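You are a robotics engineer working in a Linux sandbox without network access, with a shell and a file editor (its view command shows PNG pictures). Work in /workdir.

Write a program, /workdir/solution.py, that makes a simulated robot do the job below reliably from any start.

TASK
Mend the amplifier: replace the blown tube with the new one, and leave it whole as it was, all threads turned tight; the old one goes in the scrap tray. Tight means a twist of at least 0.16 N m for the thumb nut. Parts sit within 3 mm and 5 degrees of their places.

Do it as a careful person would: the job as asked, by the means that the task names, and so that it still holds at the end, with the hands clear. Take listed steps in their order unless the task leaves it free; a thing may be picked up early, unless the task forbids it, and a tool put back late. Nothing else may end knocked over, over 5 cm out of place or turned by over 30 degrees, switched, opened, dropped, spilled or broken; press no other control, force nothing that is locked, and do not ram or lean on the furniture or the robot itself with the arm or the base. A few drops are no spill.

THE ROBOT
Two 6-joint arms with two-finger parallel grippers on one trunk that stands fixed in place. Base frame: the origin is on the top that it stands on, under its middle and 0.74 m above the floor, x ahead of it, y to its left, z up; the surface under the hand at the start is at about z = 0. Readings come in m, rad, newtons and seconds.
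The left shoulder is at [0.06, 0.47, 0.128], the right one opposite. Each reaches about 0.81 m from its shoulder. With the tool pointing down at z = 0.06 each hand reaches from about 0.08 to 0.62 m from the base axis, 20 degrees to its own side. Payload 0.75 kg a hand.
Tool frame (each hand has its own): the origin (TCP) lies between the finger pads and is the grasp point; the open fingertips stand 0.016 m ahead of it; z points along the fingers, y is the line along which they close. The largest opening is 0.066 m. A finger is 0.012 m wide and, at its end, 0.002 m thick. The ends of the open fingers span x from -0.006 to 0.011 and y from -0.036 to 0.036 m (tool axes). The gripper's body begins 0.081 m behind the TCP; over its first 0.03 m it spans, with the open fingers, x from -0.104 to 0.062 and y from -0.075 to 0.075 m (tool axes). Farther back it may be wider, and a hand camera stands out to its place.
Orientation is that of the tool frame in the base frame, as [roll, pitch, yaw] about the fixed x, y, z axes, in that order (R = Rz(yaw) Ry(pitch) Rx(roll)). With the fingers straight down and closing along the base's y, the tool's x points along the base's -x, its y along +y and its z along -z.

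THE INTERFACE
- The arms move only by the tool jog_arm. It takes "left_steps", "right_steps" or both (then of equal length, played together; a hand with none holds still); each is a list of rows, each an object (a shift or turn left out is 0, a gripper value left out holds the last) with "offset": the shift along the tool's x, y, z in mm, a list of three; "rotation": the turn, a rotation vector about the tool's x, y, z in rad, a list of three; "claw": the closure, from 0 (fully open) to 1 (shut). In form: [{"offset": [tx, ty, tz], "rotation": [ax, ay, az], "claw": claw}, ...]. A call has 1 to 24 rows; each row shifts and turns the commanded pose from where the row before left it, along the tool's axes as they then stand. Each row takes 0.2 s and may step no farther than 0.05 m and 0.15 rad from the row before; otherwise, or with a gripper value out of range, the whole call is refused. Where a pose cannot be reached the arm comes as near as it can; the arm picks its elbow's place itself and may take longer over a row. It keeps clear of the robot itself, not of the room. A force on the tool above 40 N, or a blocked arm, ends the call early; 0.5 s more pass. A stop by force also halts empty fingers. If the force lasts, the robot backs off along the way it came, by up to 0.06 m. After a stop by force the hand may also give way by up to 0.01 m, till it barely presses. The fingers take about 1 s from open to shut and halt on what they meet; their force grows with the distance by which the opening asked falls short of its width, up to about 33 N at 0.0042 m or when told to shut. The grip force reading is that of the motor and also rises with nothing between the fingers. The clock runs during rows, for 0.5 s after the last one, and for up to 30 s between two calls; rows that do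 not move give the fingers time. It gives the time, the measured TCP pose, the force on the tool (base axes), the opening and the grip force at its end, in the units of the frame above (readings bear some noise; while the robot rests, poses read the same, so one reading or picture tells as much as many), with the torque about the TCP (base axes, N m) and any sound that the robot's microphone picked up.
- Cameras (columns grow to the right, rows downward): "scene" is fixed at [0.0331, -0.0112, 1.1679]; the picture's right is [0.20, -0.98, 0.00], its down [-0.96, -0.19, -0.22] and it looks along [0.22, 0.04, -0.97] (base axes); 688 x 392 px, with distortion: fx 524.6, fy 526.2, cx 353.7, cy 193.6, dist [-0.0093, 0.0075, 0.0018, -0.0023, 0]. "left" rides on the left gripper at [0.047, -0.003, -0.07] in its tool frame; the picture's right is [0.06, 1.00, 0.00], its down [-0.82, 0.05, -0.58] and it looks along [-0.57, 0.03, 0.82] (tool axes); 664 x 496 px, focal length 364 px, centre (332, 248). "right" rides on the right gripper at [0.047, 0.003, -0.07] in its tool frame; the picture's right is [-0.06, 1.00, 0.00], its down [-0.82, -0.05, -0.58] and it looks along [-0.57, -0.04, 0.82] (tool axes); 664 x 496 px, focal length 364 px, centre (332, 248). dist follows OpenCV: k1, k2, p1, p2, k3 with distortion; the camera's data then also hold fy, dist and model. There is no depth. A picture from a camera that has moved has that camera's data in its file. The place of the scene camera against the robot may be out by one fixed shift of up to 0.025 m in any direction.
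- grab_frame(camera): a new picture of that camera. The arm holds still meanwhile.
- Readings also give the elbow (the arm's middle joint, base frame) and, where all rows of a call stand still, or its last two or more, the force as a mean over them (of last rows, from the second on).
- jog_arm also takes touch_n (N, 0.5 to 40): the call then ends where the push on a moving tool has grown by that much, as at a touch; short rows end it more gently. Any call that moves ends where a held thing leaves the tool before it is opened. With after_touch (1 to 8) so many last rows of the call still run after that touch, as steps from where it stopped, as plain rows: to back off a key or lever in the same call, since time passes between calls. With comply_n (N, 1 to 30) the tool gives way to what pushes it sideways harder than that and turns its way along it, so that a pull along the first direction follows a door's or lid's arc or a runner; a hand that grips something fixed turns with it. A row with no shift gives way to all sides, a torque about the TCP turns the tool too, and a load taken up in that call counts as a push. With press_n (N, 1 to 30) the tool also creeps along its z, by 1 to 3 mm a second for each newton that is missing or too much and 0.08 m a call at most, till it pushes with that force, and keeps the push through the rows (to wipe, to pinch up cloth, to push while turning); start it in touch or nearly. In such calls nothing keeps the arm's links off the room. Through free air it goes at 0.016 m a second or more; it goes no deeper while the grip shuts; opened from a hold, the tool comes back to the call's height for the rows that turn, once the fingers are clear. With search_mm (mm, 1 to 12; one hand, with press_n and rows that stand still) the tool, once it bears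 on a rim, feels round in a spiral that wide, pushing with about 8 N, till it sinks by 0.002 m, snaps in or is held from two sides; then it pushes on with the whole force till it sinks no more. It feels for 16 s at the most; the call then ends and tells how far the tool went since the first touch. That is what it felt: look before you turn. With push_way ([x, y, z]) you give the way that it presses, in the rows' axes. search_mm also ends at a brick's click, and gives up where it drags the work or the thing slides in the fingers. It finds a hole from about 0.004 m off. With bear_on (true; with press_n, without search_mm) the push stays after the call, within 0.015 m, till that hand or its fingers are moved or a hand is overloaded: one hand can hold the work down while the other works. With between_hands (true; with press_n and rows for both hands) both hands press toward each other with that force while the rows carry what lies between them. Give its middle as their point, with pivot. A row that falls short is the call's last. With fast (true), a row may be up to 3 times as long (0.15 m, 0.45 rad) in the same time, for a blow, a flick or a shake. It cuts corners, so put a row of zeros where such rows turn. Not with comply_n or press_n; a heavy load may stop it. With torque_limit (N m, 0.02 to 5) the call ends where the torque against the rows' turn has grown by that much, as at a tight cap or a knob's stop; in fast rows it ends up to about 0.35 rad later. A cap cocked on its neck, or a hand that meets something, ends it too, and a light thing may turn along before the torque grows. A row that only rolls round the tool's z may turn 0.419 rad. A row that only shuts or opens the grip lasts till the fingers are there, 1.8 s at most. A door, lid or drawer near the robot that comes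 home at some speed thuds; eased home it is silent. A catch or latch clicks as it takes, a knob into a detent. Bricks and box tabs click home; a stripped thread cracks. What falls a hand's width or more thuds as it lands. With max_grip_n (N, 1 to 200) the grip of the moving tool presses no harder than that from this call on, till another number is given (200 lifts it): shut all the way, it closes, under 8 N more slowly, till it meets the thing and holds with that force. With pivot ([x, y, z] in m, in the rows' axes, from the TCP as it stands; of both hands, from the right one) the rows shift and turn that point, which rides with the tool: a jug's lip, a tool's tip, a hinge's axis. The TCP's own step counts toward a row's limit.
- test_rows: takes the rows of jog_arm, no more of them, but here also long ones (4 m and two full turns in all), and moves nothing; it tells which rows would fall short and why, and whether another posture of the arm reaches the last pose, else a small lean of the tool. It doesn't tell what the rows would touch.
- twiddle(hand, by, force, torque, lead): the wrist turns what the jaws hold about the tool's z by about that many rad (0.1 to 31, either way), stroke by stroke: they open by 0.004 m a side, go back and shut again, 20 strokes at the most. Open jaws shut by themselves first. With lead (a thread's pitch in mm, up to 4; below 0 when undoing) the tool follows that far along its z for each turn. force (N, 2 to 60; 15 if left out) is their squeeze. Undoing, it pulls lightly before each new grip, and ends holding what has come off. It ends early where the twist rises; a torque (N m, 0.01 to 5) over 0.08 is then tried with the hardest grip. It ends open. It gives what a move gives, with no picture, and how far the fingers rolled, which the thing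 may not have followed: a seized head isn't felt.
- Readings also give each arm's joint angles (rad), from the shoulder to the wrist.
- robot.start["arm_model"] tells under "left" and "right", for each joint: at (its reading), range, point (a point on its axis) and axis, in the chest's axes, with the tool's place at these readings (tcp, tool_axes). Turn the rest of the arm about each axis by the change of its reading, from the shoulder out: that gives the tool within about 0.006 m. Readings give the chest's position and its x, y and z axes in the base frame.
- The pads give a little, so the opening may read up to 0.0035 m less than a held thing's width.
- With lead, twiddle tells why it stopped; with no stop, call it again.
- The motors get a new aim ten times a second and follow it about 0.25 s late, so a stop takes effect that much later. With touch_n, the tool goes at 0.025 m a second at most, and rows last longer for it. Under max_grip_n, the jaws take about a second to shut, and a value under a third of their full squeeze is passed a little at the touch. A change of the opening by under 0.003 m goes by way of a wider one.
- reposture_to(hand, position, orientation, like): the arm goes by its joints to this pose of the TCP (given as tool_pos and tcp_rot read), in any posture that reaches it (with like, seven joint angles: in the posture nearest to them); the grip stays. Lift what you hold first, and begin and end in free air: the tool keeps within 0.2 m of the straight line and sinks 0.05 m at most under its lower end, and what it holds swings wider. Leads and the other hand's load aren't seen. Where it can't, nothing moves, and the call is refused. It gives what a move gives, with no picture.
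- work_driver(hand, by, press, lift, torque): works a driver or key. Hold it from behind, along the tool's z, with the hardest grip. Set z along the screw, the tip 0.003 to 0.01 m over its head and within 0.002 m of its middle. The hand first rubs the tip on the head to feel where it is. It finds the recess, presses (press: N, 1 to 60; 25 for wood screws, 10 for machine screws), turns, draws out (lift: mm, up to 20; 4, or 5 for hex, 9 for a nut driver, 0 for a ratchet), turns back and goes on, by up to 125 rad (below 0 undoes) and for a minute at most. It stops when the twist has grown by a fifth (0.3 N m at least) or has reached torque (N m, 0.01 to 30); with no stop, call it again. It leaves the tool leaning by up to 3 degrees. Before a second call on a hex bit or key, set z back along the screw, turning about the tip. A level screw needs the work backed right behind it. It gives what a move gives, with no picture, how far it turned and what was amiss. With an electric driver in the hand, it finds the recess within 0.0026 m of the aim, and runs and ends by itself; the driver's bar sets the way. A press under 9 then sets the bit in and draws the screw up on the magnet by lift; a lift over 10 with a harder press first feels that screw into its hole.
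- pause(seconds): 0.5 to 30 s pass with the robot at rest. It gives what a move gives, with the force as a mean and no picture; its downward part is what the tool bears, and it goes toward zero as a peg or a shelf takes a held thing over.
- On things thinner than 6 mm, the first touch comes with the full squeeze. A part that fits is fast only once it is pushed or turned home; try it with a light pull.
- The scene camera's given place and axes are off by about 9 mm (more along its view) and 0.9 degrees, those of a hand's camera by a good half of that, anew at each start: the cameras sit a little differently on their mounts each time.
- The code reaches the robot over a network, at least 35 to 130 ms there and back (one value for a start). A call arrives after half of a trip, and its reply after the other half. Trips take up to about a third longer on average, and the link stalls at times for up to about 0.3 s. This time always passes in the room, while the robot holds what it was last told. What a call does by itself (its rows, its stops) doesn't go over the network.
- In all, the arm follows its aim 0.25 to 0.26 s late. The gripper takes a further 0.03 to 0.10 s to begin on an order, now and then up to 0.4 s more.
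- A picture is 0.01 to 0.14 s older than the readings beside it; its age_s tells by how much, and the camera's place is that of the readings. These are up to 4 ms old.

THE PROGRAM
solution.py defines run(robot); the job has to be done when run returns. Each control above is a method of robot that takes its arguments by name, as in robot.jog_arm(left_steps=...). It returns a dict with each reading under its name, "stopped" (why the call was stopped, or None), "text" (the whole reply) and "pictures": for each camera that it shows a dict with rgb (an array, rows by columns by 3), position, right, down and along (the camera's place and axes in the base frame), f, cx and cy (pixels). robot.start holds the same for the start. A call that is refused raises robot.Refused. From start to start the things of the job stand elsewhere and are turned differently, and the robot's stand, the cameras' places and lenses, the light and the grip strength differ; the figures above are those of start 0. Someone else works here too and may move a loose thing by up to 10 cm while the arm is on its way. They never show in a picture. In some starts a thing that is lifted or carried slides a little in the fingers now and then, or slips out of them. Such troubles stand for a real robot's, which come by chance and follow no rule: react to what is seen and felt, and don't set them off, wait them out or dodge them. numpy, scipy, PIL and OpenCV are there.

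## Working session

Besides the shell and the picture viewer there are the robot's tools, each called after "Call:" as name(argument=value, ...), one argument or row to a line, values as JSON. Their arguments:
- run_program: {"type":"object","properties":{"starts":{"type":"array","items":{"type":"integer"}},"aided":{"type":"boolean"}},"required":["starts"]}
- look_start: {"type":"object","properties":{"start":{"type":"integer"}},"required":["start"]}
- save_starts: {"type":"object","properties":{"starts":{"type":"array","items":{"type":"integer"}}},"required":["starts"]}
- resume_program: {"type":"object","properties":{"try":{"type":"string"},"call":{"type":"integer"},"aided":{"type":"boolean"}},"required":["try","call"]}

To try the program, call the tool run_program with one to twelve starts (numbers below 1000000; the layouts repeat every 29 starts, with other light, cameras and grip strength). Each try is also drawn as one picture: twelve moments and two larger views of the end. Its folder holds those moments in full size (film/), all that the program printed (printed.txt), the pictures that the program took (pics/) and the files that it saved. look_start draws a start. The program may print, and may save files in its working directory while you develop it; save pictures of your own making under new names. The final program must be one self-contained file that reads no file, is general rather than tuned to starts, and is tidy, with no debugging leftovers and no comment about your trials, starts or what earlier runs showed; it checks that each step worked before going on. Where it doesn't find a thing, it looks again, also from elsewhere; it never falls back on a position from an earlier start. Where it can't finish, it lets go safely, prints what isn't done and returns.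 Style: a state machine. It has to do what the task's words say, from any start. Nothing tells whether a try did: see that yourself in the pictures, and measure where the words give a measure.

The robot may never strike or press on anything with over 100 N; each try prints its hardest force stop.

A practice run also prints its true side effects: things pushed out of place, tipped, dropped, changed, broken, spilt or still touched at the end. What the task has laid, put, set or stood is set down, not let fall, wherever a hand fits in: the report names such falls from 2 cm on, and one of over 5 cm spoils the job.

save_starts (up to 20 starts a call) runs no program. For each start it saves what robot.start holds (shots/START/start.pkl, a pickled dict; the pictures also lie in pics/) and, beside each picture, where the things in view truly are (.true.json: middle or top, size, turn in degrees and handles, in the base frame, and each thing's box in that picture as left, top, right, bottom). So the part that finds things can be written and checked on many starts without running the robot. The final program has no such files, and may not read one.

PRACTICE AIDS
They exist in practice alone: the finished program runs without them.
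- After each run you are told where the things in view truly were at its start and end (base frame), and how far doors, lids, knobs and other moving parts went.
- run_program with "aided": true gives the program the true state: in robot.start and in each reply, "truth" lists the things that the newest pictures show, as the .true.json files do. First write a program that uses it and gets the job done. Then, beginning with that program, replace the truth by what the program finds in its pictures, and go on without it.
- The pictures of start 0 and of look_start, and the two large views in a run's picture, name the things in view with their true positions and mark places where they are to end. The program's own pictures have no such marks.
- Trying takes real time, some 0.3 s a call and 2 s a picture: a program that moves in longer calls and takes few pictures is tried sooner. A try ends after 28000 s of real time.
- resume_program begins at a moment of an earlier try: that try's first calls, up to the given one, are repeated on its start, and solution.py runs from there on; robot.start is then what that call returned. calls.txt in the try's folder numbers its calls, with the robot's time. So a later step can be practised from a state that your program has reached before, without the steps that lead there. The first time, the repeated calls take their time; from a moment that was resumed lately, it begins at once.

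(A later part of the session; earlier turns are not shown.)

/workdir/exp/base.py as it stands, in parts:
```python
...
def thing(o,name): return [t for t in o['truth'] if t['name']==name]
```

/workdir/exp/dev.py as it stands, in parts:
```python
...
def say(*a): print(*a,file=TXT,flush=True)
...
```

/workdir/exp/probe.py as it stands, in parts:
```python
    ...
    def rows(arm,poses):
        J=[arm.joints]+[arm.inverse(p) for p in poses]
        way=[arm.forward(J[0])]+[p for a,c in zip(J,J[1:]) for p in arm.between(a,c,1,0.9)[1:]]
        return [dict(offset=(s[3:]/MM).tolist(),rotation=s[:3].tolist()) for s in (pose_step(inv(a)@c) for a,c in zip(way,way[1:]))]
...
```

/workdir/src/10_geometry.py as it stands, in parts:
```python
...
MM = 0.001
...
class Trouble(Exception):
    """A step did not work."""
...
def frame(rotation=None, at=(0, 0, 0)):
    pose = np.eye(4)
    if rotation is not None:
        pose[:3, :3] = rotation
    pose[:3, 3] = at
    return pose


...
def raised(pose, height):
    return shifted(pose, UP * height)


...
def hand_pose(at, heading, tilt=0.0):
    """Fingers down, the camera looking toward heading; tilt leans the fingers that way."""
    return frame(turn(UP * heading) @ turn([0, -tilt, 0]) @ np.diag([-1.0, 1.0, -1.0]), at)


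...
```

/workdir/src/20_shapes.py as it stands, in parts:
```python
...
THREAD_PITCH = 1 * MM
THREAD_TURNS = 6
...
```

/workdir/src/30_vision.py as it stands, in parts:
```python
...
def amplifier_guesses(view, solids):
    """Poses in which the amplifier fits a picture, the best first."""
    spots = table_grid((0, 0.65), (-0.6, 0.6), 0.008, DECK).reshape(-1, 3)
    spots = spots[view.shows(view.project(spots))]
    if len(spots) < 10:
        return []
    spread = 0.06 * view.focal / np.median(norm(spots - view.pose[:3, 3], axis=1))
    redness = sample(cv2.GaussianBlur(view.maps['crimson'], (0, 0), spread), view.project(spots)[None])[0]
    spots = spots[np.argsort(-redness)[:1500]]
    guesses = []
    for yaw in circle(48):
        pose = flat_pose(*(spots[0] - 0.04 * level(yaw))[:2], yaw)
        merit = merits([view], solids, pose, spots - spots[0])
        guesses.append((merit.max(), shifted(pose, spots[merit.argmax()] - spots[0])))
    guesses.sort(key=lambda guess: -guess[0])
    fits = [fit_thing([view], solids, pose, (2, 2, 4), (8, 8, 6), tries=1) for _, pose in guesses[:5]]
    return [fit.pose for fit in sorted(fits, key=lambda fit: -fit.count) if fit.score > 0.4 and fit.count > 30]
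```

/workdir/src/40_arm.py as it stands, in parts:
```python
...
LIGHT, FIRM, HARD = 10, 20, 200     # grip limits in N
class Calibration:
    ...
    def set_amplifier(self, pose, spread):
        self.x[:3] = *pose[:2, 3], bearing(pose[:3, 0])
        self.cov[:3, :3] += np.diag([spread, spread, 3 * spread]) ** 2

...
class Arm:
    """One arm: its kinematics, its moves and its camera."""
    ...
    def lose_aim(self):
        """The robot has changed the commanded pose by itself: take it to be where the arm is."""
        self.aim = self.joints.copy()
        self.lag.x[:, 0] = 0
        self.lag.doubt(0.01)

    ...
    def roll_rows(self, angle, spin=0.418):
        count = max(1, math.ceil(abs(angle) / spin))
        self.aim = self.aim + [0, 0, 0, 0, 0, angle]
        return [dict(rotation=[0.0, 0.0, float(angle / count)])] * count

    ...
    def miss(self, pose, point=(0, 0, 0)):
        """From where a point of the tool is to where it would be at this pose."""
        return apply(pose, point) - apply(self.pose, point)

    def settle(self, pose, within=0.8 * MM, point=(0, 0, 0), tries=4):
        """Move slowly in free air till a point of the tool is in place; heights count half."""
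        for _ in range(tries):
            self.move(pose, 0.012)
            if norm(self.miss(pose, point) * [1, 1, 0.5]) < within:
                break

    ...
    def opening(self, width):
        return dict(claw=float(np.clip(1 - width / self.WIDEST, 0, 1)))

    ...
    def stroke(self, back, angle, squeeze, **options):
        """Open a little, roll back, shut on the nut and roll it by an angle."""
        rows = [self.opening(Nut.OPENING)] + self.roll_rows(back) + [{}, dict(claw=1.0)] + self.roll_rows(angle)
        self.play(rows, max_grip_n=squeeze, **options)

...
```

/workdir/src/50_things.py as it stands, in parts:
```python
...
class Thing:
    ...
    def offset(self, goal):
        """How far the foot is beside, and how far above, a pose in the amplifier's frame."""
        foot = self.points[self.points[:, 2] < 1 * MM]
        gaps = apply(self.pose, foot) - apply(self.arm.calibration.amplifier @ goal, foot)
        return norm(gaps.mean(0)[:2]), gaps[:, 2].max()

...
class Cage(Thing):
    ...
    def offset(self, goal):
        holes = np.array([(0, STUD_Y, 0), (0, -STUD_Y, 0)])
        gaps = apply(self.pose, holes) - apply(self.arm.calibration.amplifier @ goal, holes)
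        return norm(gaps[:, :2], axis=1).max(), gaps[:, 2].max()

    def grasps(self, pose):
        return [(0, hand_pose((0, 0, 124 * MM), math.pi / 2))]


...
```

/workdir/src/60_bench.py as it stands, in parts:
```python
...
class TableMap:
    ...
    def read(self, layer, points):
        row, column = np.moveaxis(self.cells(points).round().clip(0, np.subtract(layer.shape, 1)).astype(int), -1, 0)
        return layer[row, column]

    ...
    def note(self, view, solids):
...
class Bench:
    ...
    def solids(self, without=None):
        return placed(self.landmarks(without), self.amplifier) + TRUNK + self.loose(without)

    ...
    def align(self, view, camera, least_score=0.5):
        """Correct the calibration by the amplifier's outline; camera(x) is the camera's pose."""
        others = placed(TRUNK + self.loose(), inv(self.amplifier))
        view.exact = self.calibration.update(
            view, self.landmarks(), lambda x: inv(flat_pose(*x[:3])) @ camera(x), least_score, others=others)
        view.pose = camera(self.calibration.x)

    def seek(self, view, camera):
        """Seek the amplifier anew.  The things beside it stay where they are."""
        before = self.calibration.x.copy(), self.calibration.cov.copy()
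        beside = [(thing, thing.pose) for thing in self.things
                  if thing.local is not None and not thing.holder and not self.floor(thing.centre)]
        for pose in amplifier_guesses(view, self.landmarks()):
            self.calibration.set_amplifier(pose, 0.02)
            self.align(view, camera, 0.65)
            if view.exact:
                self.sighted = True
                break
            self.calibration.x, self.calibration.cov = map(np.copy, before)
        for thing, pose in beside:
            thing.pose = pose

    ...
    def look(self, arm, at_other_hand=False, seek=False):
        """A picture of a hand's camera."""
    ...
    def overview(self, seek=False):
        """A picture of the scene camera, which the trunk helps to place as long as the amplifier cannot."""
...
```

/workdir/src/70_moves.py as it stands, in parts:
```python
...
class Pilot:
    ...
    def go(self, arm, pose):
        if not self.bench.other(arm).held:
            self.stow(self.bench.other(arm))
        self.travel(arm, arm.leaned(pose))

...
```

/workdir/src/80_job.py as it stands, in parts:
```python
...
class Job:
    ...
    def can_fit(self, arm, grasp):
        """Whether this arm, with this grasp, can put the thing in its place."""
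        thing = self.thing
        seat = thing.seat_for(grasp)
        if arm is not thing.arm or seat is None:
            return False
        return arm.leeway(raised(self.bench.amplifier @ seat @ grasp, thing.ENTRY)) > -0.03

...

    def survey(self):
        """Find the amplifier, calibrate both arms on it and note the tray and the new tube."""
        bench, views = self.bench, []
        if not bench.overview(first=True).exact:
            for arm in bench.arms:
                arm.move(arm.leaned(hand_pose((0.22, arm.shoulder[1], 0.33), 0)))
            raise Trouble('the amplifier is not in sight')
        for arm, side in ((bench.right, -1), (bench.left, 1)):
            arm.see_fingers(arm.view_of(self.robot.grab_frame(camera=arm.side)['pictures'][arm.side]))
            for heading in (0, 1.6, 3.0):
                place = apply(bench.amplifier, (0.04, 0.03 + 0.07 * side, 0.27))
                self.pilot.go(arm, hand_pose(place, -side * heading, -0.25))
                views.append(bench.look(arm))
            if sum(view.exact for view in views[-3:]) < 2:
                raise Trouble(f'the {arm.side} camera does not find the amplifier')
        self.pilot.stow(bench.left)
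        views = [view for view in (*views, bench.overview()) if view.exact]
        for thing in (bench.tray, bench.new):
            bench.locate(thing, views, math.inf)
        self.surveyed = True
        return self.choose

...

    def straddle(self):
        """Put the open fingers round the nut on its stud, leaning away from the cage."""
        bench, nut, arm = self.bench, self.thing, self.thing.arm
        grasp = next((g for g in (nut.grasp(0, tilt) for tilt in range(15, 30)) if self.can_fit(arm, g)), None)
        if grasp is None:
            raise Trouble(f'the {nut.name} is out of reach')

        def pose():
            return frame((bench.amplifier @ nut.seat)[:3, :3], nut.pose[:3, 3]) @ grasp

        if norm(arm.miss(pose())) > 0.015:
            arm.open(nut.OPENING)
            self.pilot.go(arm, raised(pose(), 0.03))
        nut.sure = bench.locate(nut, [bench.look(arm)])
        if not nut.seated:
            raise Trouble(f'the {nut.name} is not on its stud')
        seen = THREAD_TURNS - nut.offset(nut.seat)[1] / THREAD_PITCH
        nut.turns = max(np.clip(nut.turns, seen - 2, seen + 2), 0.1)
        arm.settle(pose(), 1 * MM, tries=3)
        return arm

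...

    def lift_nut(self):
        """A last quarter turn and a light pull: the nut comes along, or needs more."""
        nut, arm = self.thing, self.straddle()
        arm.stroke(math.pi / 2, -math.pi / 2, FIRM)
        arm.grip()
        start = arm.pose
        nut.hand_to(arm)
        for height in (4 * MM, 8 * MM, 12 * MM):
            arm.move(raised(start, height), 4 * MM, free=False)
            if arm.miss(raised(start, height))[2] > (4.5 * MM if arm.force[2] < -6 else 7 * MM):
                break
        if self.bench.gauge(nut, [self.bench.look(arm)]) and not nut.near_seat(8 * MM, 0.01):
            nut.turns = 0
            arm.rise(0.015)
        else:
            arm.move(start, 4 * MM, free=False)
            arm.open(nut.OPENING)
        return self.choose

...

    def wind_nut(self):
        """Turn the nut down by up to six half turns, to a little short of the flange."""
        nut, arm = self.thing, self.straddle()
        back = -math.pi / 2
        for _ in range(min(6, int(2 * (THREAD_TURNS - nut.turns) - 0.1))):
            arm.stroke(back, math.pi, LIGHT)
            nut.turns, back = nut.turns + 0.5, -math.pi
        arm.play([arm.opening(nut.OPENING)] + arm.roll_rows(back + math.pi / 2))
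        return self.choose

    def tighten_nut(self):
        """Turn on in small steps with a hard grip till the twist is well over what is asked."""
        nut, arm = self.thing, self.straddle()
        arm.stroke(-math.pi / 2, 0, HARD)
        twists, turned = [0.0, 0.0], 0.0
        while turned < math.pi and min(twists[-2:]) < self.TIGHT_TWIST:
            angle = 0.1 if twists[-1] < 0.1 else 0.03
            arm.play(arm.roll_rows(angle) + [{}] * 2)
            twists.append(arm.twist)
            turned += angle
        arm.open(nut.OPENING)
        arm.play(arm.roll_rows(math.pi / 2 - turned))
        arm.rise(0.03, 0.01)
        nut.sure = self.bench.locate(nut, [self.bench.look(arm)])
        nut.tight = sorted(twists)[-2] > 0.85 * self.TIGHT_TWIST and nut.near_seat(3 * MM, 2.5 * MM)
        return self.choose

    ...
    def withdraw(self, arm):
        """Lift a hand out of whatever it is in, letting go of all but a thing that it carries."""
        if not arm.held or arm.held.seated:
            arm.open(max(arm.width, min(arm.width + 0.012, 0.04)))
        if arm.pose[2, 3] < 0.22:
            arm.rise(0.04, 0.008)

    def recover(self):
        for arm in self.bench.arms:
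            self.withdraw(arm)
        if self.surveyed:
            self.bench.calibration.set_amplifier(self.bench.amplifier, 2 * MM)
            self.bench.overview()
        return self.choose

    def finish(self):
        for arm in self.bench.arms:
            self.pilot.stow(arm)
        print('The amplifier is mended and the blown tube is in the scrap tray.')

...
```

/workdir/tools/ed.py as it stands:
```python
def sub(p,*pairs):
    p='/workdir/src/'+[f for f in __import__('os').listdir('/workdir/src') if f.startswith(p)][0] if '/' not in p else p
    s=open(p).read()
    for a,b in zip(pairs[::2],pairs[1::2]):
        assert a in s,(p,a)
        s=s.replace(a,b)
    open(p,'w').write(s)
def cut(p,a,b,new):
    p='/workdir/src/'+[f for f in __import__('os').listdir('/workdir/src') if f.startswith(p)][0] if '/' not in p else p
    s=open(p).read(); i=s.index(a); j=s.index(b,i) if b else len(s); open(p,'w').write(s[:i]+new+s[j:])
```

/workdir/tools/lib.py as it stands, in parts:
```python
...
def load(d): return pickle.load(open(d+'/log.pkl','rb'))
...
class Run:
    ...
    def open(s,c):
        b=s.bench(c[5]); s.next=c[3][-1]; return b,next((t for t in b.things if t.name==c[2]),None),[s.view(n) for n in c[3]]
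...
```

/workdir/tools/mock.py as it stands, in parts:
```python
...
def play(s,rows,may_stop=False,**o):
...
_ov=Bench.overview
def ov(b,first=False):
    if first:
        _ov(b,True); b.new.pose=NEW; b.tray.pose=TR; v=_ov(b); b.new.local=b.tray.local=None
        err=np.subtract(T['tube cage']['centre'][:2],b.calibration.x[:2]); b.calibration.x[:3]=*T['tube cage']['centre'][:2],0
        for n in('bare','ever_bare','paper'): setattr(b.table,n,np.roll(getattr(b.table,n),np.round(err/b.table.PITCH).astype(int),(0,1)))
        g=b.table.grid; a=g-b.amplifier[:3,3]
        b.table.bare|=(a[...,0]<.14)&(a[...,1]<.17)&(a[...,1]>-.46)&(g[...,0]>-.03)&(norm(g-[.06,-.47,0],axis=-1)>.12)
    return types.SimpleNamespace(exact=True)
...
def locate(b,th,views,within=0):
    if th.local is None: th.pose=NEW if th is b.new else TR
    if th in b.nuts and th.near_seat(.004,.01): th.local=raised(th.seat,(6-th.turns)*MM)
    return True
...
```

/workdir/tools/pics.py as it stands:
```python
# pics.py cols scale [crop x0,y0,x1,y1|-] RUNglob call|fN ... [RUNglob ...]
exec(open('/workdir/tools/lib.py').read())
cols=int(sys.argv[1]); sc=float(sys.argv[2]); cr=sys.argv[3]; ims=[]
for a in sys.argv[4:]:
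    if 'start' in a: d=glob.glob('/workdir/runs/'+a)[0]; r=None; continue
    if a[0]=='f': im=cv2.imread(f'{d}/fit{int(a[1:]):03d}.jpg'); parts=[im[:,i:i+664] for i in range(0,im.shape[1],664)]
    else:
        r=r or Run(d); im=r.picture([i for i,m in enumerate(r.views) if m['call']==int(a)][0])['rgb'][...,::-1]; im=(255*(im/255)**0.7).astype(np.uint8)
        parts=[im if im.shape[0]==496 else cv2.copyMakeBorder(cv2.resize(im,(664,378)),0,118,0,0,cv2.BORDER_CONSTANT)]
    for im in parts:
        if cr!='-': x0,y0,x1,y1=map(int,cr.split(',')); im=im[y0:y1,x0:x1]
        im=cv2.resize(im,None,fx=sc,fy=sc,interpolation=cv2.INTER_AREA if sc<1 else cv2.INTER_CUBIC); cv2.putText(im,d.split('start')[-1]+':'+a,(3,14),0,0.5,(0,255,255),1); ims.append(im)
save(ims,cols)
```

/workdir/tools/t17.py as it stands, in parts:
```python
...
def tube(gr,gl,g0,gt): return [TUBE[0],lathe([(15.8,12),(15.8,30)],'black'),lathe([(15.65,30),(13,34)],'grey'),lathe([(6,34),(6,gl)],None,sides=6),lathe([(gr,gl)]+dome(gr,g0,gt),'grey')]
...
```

```bash
cd /workdir && grep -n "seek\|sighted\|first=" src/*.py tools/mock* | cut -c1-170; cat tools/mock.py | head -90; cat tools/mock2
```

```text
src/60_bench.py:68:        self.sighted = False
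src/60_bench.py:112:    def seek(self, view, camera):
src/60_bench.py:121:                self.sighted = True
src/60_bench.py:127:    def take_in(self, view, camera, seek):
src/60_bench.py:128:        if self.sighted:
src/60_bench.py:130:        if seek and not view.exact:
src/60_bench.py:131:            self.seek(view, camera)
src/60_bench.py:133:    def look(self, arm, at_other_hand=False, seek=False):
src/60_bench.py:138:        self.take_in(view, lambda x: arm.forward(arm.joints + arm.offsets(x)) @ arm.mount(x), seek)
src/60_bench.py:139:        if not seek:
src/60_bench.py:143:    def overview(self, seek=False):
src/60_bench.py:153:        if not self.sighted:
src/60_bench.py:156:        self.take_in(view, camera, seek)
src/60_bench.py:157:        if view.exact and not seek:
src/80_job.py:101:        if not bench.overview(first=True).exact:
tools/mock.py:24:def ov(b,first=False):
exec(open('/workdir/tools/lib.py').read())
import time,types,traceback
class R(Fake):
    class Refused(Exception): pass
    n=0
    def grab_frame(s,camera): return s.start
def play(s,rows,may_stop=False,**o):
    job.robot.n+=1
    for r in rows:
        assert norm(r.get('offset',0))<50.01 and norm(r.get('rotation',0))<(.15 if 'offset' in r else .419),r
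        if 'claw' in r: s.width=job.thing.WIDTH if r['claw']==1 else (1-r['claw'])*.066
    assert len(rows)<=24 or not o
    s.joints=s.aim.copy(); s.torque=np.array([0,0,.3*(getattr(job.thing,'turns',0)>5.5)]); s.force=np.zeros(3)
    lee=min((s.joints-s.LOWEST).min(),(s.HIGHEST-s.joints).min())
    if lee<-.05: out.append('LIMIT%.2f in %s'%(lee,job.state.__name__))
Arm.play=play; Lag.lead=lambda s,w:np.zeros(6); Arm.see_fingers=lambda s,v:True; Arm.view_of=lambda s,p:None
def lower(s,pose,depth): s.move(raised(pose,-{'start_nut':.010,'fit_cage':.016,'plug_in':.016}.get(job.state.__name__,.007))); out.append('>'+s.side[0]+ps(s.pose)) if job.state.__name__ in('set_aside','scrap') and (V or 'nut' not in job.thing.name or s.pose[2,3]<.05) else 0
Arm.lower=lower
_g=Arm.grip
def grip(s): _g(s); out.append('<'+s.side[0]+ps(s.pose)) if V or job.thing.name=='new tube' else 0
Arm.grip=grip
Bench.look=lambda b,arm,**k:types.SimpleNamespace(exact=True,pose=arm.pose@arm.mount())
_ov=Bench.overview
def ov(b,first=False):
    if first:
        _ov(b,True); b.new.pose=NEW; b.tray.pose=TR; v=_ov(b); b.new.local=b.tray.local=None
        err=np.subtract(T['tube cage']['centre'][:2],b.calibration.x[:2]); b.calibration.x[:3]=*T['tube cage']['centre'][:2],0
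        for n in('bare','ever_bare','paper'): setattr(b.table,n,np.roll(getattr(b.table,n),np.round(err/b.table.PITCH).astype(int),(0,1)))
        g=b.table.grid; a=g-b.amplifier[:3,3]
        b.table.bare|=(a[...,0]<.14)&(a[...,1]<.17)&(a[...,1]>-.46)&(g[...,0]>-.03)&(norm(g-[.06,-.47,0],axis=-1)>.12)
    return types.SimpleNamespace(exact=True)
Bench.overview=ov
def locate(b,th,views,within=0):
    if th.local is None: th.pose=NEW if th is b.new else TR
    if th in b.nuts and th.near_seat(.004,.01): th.local=raised(th.seat,(6-th.turns)*MM)
    return True
Job.finish=lambda s:[s.pilot.stow(a) for a in s.bench.arms] and None
Bench.locate=locate; Bench.gauge=lambda b,th,*a,**k:setattr(th,"marked",True) or True
if '-w' in sys.argv:
    _t=Pilot.travel
    def tr(s,arm,goal):
        try: _t(s,arm,goal)
        except Trouble:
            print(arm.side); why(arm,arm.pose,arm.held,load=arm.held); why(arm,goal,arm.held,load=arm.held); print('other',ps(s.bench.other(arm).pose))
            room=s.bench.clearance(arm,arm.held,load=arm.held)
            for way in list(s.ways(arm,goal,lambda p:False))[::2]:
                J=[arm.inverse(p) for p in (arm.pose,*way)]; P=[p for a,b in zip(J,J[1:]) for p in arm.between(a,b,.02)]
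                w=min(P,key=room); print('%.0f lee %.2f'%(room(w)/MM,min(arm.leeway(p,arm.PASSABLE) for p in P)),end=' '); why(arm,w,arm.held,load=arm.held)
            raise
    Pilot.travel=tr
V='-v' in sys.argv; rng=np.random.default_rng(int(os.environ.get('SEED',0)))
for s in [int(a) for a in sys.argv[1:] if a[0]!='-'] or range(29):
    d=pickle.load(open(f'shots/{s}/start.pkl','rb')); T={t['name']:t for t in json.load(open(f'shots/{s}/pics/000_scene.true.json'))['things']}
    n=T['new tube']; rot=turn(UP*(n['yaw']+90)*DEG)
    if '-r' in sys.argv: rot=turn(UP*rng.uniform(0,7))
    if n['tilt']>5: rot=turn(level({4:-96,8:0,18:20,27:15}[s]*DEG+math.pi/2+('-r' in sys.argv and s!=8)*rng.uniform(0,7))*n['tilt']*DEG)@rot
    NEW=frame(rot,n['centre']-rot[:,2]*.043); TR=flat_pose(*T['scrap tray inside']['top'][:2],0)
    print0=print; job=Job(R(d)); out=[]
    if '-o' in sys.argv:
        for i in (3,21): job.bench.calibration.x[i:i+6]=rng.normal(0,1.7*DEG,6)
    0; t=time.time(); slow=(0,'')
    while job.state:
        t1=time.time(); nm=job.state.__name__; k=len(job.troubles); job.step(); slow=max(slow,(round(time.time()-t1),nm))
        if job.troubles[k:]: out.append('!!'+nm+':'+job.troubles[-1]); break
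    print(s,*out,'calls',job.robot.n,'%.0fs'%(time.time()-t),slow)
if 'X' in os.environ: exec(os.environ['X'])
#!/bin/bash
cd /workdir; OMP_NUM_THREADS=1 python3 tools/mock.py $(seq 0 13) "$@" > /tmp/m1 2>&1 &  OMP_NUM_THREADS=1 python3 tools/mock.py $(seq 14 28) "$@" > /tmp/m2 2>&1; wait; cat /tmp/m1 /tmp/m2 | sed 's/, /,/g' | cut -c1-300
```

```bash
cd /workdir && cat > /tmp/e2.py <<'E'
exec(open('/workdir/tools/ed.py').read())
sub('60','self.align(view, camera, 0.65)','self.align(view, camera, 0.6)',
'''        if not seek:
            self.table.note(view, self.solids() + self.other''','''        if self.sighted and not seek:
            self.table.note(view, self.solids() + self.other''')
sub('30','fit.score > 0.4 and fit.count > 30','fit.score > 0.45 and fit.count > 45')
cut('80','    def survey(self):','        for arm, side in ((bench.right','''    def sight(self):
        """Seek the amplifier with the free hands' cameras, from high over the bench."""
        free = [arm for arm in self.bench.arms[::-1] if not arm.held]
        for share, arm in itertools.product((1.0, 0.6, 0.2), free):
            y = share * arm.shoulder[1]
            self.pilot.go(arm, hand_pose((0.22, y, 0.33), -np.sign(y) * math.pi / 2))
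            if self.bench.look(arm, seek=True).exact:
                return
        raise Trouble('the amplifier is not in sight')

    def survey(self):
        """Find the amplifier, calibrate both arms on it and note the tray and the new tube."""
        bench, views = self.bench, []
        bench.sighted = False
        if self.tries or not bench.overview(seek=True).exact:
            self.sight()
''')
cut('80','    def recover(self):','    def finish(self):','''    def recover(self):
        """Free the hands and make sure that the amplifier is where it is taken to be."""
        bench = self.bench
        for arm in bench.arms:
            self.withdraw(arm)
        if self.surveyed:
            bench.calibration.set_amplifier(bench.amplifier, 2 * MM)
            if not (bench.overview(seek=True).exact or any(bench.look(arm).exact for arm in bench.arms)):
                self.sight()
        return self.choose

''')
cut('80','    def straddle(self):','    def lift_nut(self):','''    def straddle(self, deeper=0.0):
        """Put the open fingers round the nut on its stud, leaning away from the cage."""
        bench, nut, arm = self.bench, self.thing, self.thing.arm
        grasp = next((g for g in (nut.grasp(0, tilt) for tilt in range(15, 30)) if self.can_fit(arm, g)), None)
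        if grasp is None:
            raise Trouble(f'the {nut.name} is out of reach')

        def pose():
            return frame((bench.amplifier @ nut.seat)[:3, :3], nut.pose[:3, 3]) @ grasp

        if norm(arm.miss(pose())) > 0.015:
            arm.open(nut.OPENING)
            self.pilot.go(arm, raised(pose(), 0.03))
        nut.sure = bench.locate(nut, [bench.look(arm)])
        if not nut.seated:
            raise Trouble(f'the {nut.name} is not on its stud')
        gap = nut.offset(nut.seat)[1]
        seen = THREAD_TURNS - gap / THREAD_PITCH
        nut.turns = max(np.clip(nut.turns, seen - 2, seen + 2), 0.1)
        arm.settle(raised(pose(), -np.clip(gap, 0, deeper)), 1 * MM, tries=3)
        return arm

    def spin(self, way, count, back):
        """Give the nut so many half turns, or fewer if the hand creeps off it."""
        nut, arm = self.thing, self.thing.arm
        for _ in range(min(count, 6)):
            arm.stroke(-way * back, way * math.pi, LIGHT)
            back = math.pi
            nut.turns += way / 2 * (arm.width > nut.WIDTH / 2)
            if arm.pose[2, 3] - nut.pose[2, 3] > 26 * MM + way * MM:
                break
        arm.play([arm.opening(nut.OPENING)] + arm.roll_rows(way * (math.pi / 2 - back)))

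    def undo_nut(self):
        """Turn the nut back, but not off the end of its thread."""
        nut, arm = self.thing, self.straddle()
        back = math.pi / 2
        if nut.tight:
            nut.tight = False
            arm.stroke(math.pi / 4, -3 * math.pi / 4, HARD)
            nut.turns, back = nut.turns - 3 / 8, math.pi
        self.spin(-1, int(2 * nut.turns - 0.1), back)
        return self.choose

''')
cut('80','    def wind_nut(self):','    def tighten_nut(self):','''    def wind_nut(self):
        """Turn the nut down to a little short of the flange."""
        self.straddle(deeper=2 * MM)
        self.spin(1, int(2 * (THREAD_TURNS - self.thing.turns) - 0.1), math.pi / 2)
        return self.choose

''')
sub('/workdir/tools/mock.py','def ov(b,first=False):\n    if first:\n        _ov(b,True);','def ov(b,seek=False):\n    if not b.sighted:\n        _ov(b,True);')
E
python /tmp/e2.py && time tools/mock2 -r -o > /tmp/mock.txt; grep -E '!!|LIMIT|Error|Stopped' /tmp/mock.txt; awk '{print $1,$(NF-2),$(NF-1),$NF}' /tmp/mock.txt | tr '\n' ';'
```

```text
0 208 9s (3,'scrap');1 210 10s (4,'scrap');2 223 10s (4,'scrap');3 211 10s (4,'scrap');4 219 9s (3,'scrap');5 214 11s (4,'scrap');6 223 11s (4,'scrap');7 226 11s (4,'scrap');8 229 12s (4,'scrap');9 229 12s (4,'scrap');10 225 13s (4,'scrap');11 213 11s (4,'scrap');12 223 13s (4,'scrap');13 227 15s (5,'scrap');14 211 9s (3,'scrap');15 223 10s (4,'scrap');16 223 13s (4,'scrap');17 226 11s (4,'scrap');18 220 10s (3,'scrap');19 208 10s (3,'scrap');20 210 11s (4,'scrap');21 224 11s (4,'scrap');22 228 12s (4,'scrap');23 210 11s (4,'scrap');24 225 13s (4,'scrap');25 223 11s (4,'scrap');26 225 14s (5,'scrap');27 217 11s (4,'scrap');28 223 10s (4,'scrap');
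real	2m48.455s
user	5m19.579s
sys	0m2.600s
```

```bash
cd /workdir && cat > /tmp/e3.py <<'E'
exec(open('/workdir/tools/ed.py').read())
sub('80','''            nut.turns += way / 2 * (arm.width > nut.WIDTH / 2)
            if arm.pose[2, 3] - nut.pose[2, 3] > 26 * MM + way * MM:
''','''            if arm.width > nut.WIDTH / 2:
                nut.turns, nut.pose = nut.turns + way / 2, raised(nut.pose, -way * THREAD_PITCH / 2)
            if arm.pose[2, 3] - nut.pose[2, 3] > 26.5 * MM:
''')
E
python /tmp/e3.py; tools/seg 025_start227 148 150 | cut -c1-170; python tools/pics.py 2 1 - 025_start227 127 148 2>&1 | tail -3; python - <<'E'
import pickle
L=pickle.load(open('/workdir/runs/025_start227/log.pkl','rb'))
for k in (125,126,127,128,129):
    o=L[k][2]; t=o.get('truth') or []; t=t['things'] if isinstance(t,dict) else t
    print(k,o.get('time_s'),o.get('right_width'),o.get('right_gripper_force'),[(x['centre'],x['yaw'],x['tilt']) for x in t if x['name']=='tube cage'])
E
```

```text
#148   f78 look/align 0.81 n17 chi0.9
#148   gauge cage: ok f79 1.00/0.86 n49 of1 [-214.0 -76.7 25.9][-0.3 -0.2] yaw -58.2 d0.8mm 0.2deg TRUE-est[-1.8 1.4 -0.4] yaw -58 tilt 0
=== #148 set_aside cage
#149   f80 overview/align 1.00 n13 chi0.1
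#150 t350 r 5 | [-63.8 -160.4 199.4][-0.5 -0.1] hd 32.3 F[-1 1 -3] Tz-0.04 w6.3
125 311.3 0.0066 33.0 [([0.148, -0.08, 0.14], -90.0, 0)]
126 313.9 0.0093 32.3 [([0.146, -0.082, 0.225], -89.0, 2)]
127 None None None [([0.146, -0.082, 0.225], -89.0, 2)]
128 None None None [([0.146, -0.082, 0.225], -89.0, 2)]
129 318.1 0.0 24.7 [([-0.068, -0.156, 0.065], -148.0, 0)]
```

View /workdir/view/a.png

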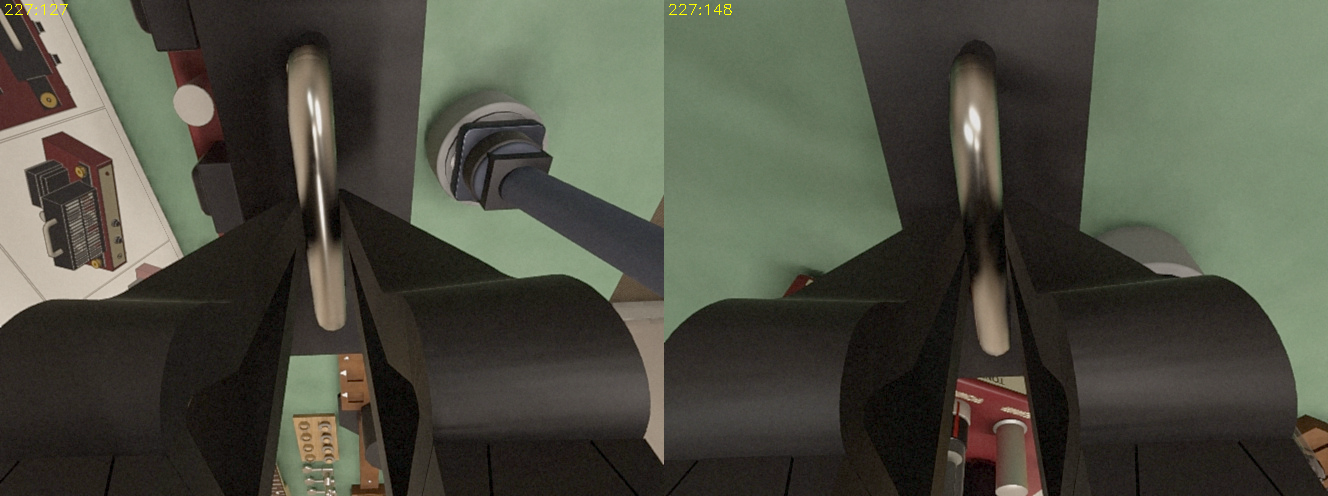

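```bash
cd /workdir && sed -i 's/hand_pose((0, 0, 124 \* MM), math.pi \/ 2)/hand_pose((0, 0, 120.5 * MM), math.pi \/ 2)/' src/50_things.py && grep -n "120.5" src/50_things.py && cat > exp/drop.py <<'E'
def PREP(job):
    rng=np.random.default_rng(int(abs(sum(job.robot.start['pictures']['scene']['position']))*1e4)+SALT); b=job.bench
    plan={}
    for th in rng.permutation([b.cage,b.old,b.new])[:2]: plan[th]=[rng.choice(['pick','set_aside','fit_cage'] if th is b.cage else ['pick','scrap'] if th is b.old else ['pick','plug_in','plug_in']),0]
    for th,p in plan.items(): p[1]=2 if p[0]=='pick' else int(rng.integers(1,3))
    _play=Arm.play
    def play(s,rows,may_stop=False,**o):
        p=plan.get(s.held)
        if p and p[0]==job.state.__name__ and not o and 'offset' in rows[0]:
            p[1]-=1
            if p[1]==0:
                k=int(rng.integers(1,max(2,len(rows)-1))); say('!!! INJECT drop',s.held.name)
                s.robot.jog_arm(**{s.side+'_steps':rows[:min(k,20)]+[s.opening(s.width+0.006),{},{}]}); rows=[dict(claw=1.0),{}]
                try: _play(s,rows)
                finally: s.lose_aim()
                raise Trouble('injected, but still held')
        _play(s,rows,may_stop,**o)
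    Arm.play=play
E
tools/build -x "SALT=0
$(cat exp/drop.py)"; cp -r src old/src_v7
```

```text
240:        return [(0, hand_pose((0, 0, 120.5 * MM), math.pi / 2))]
```

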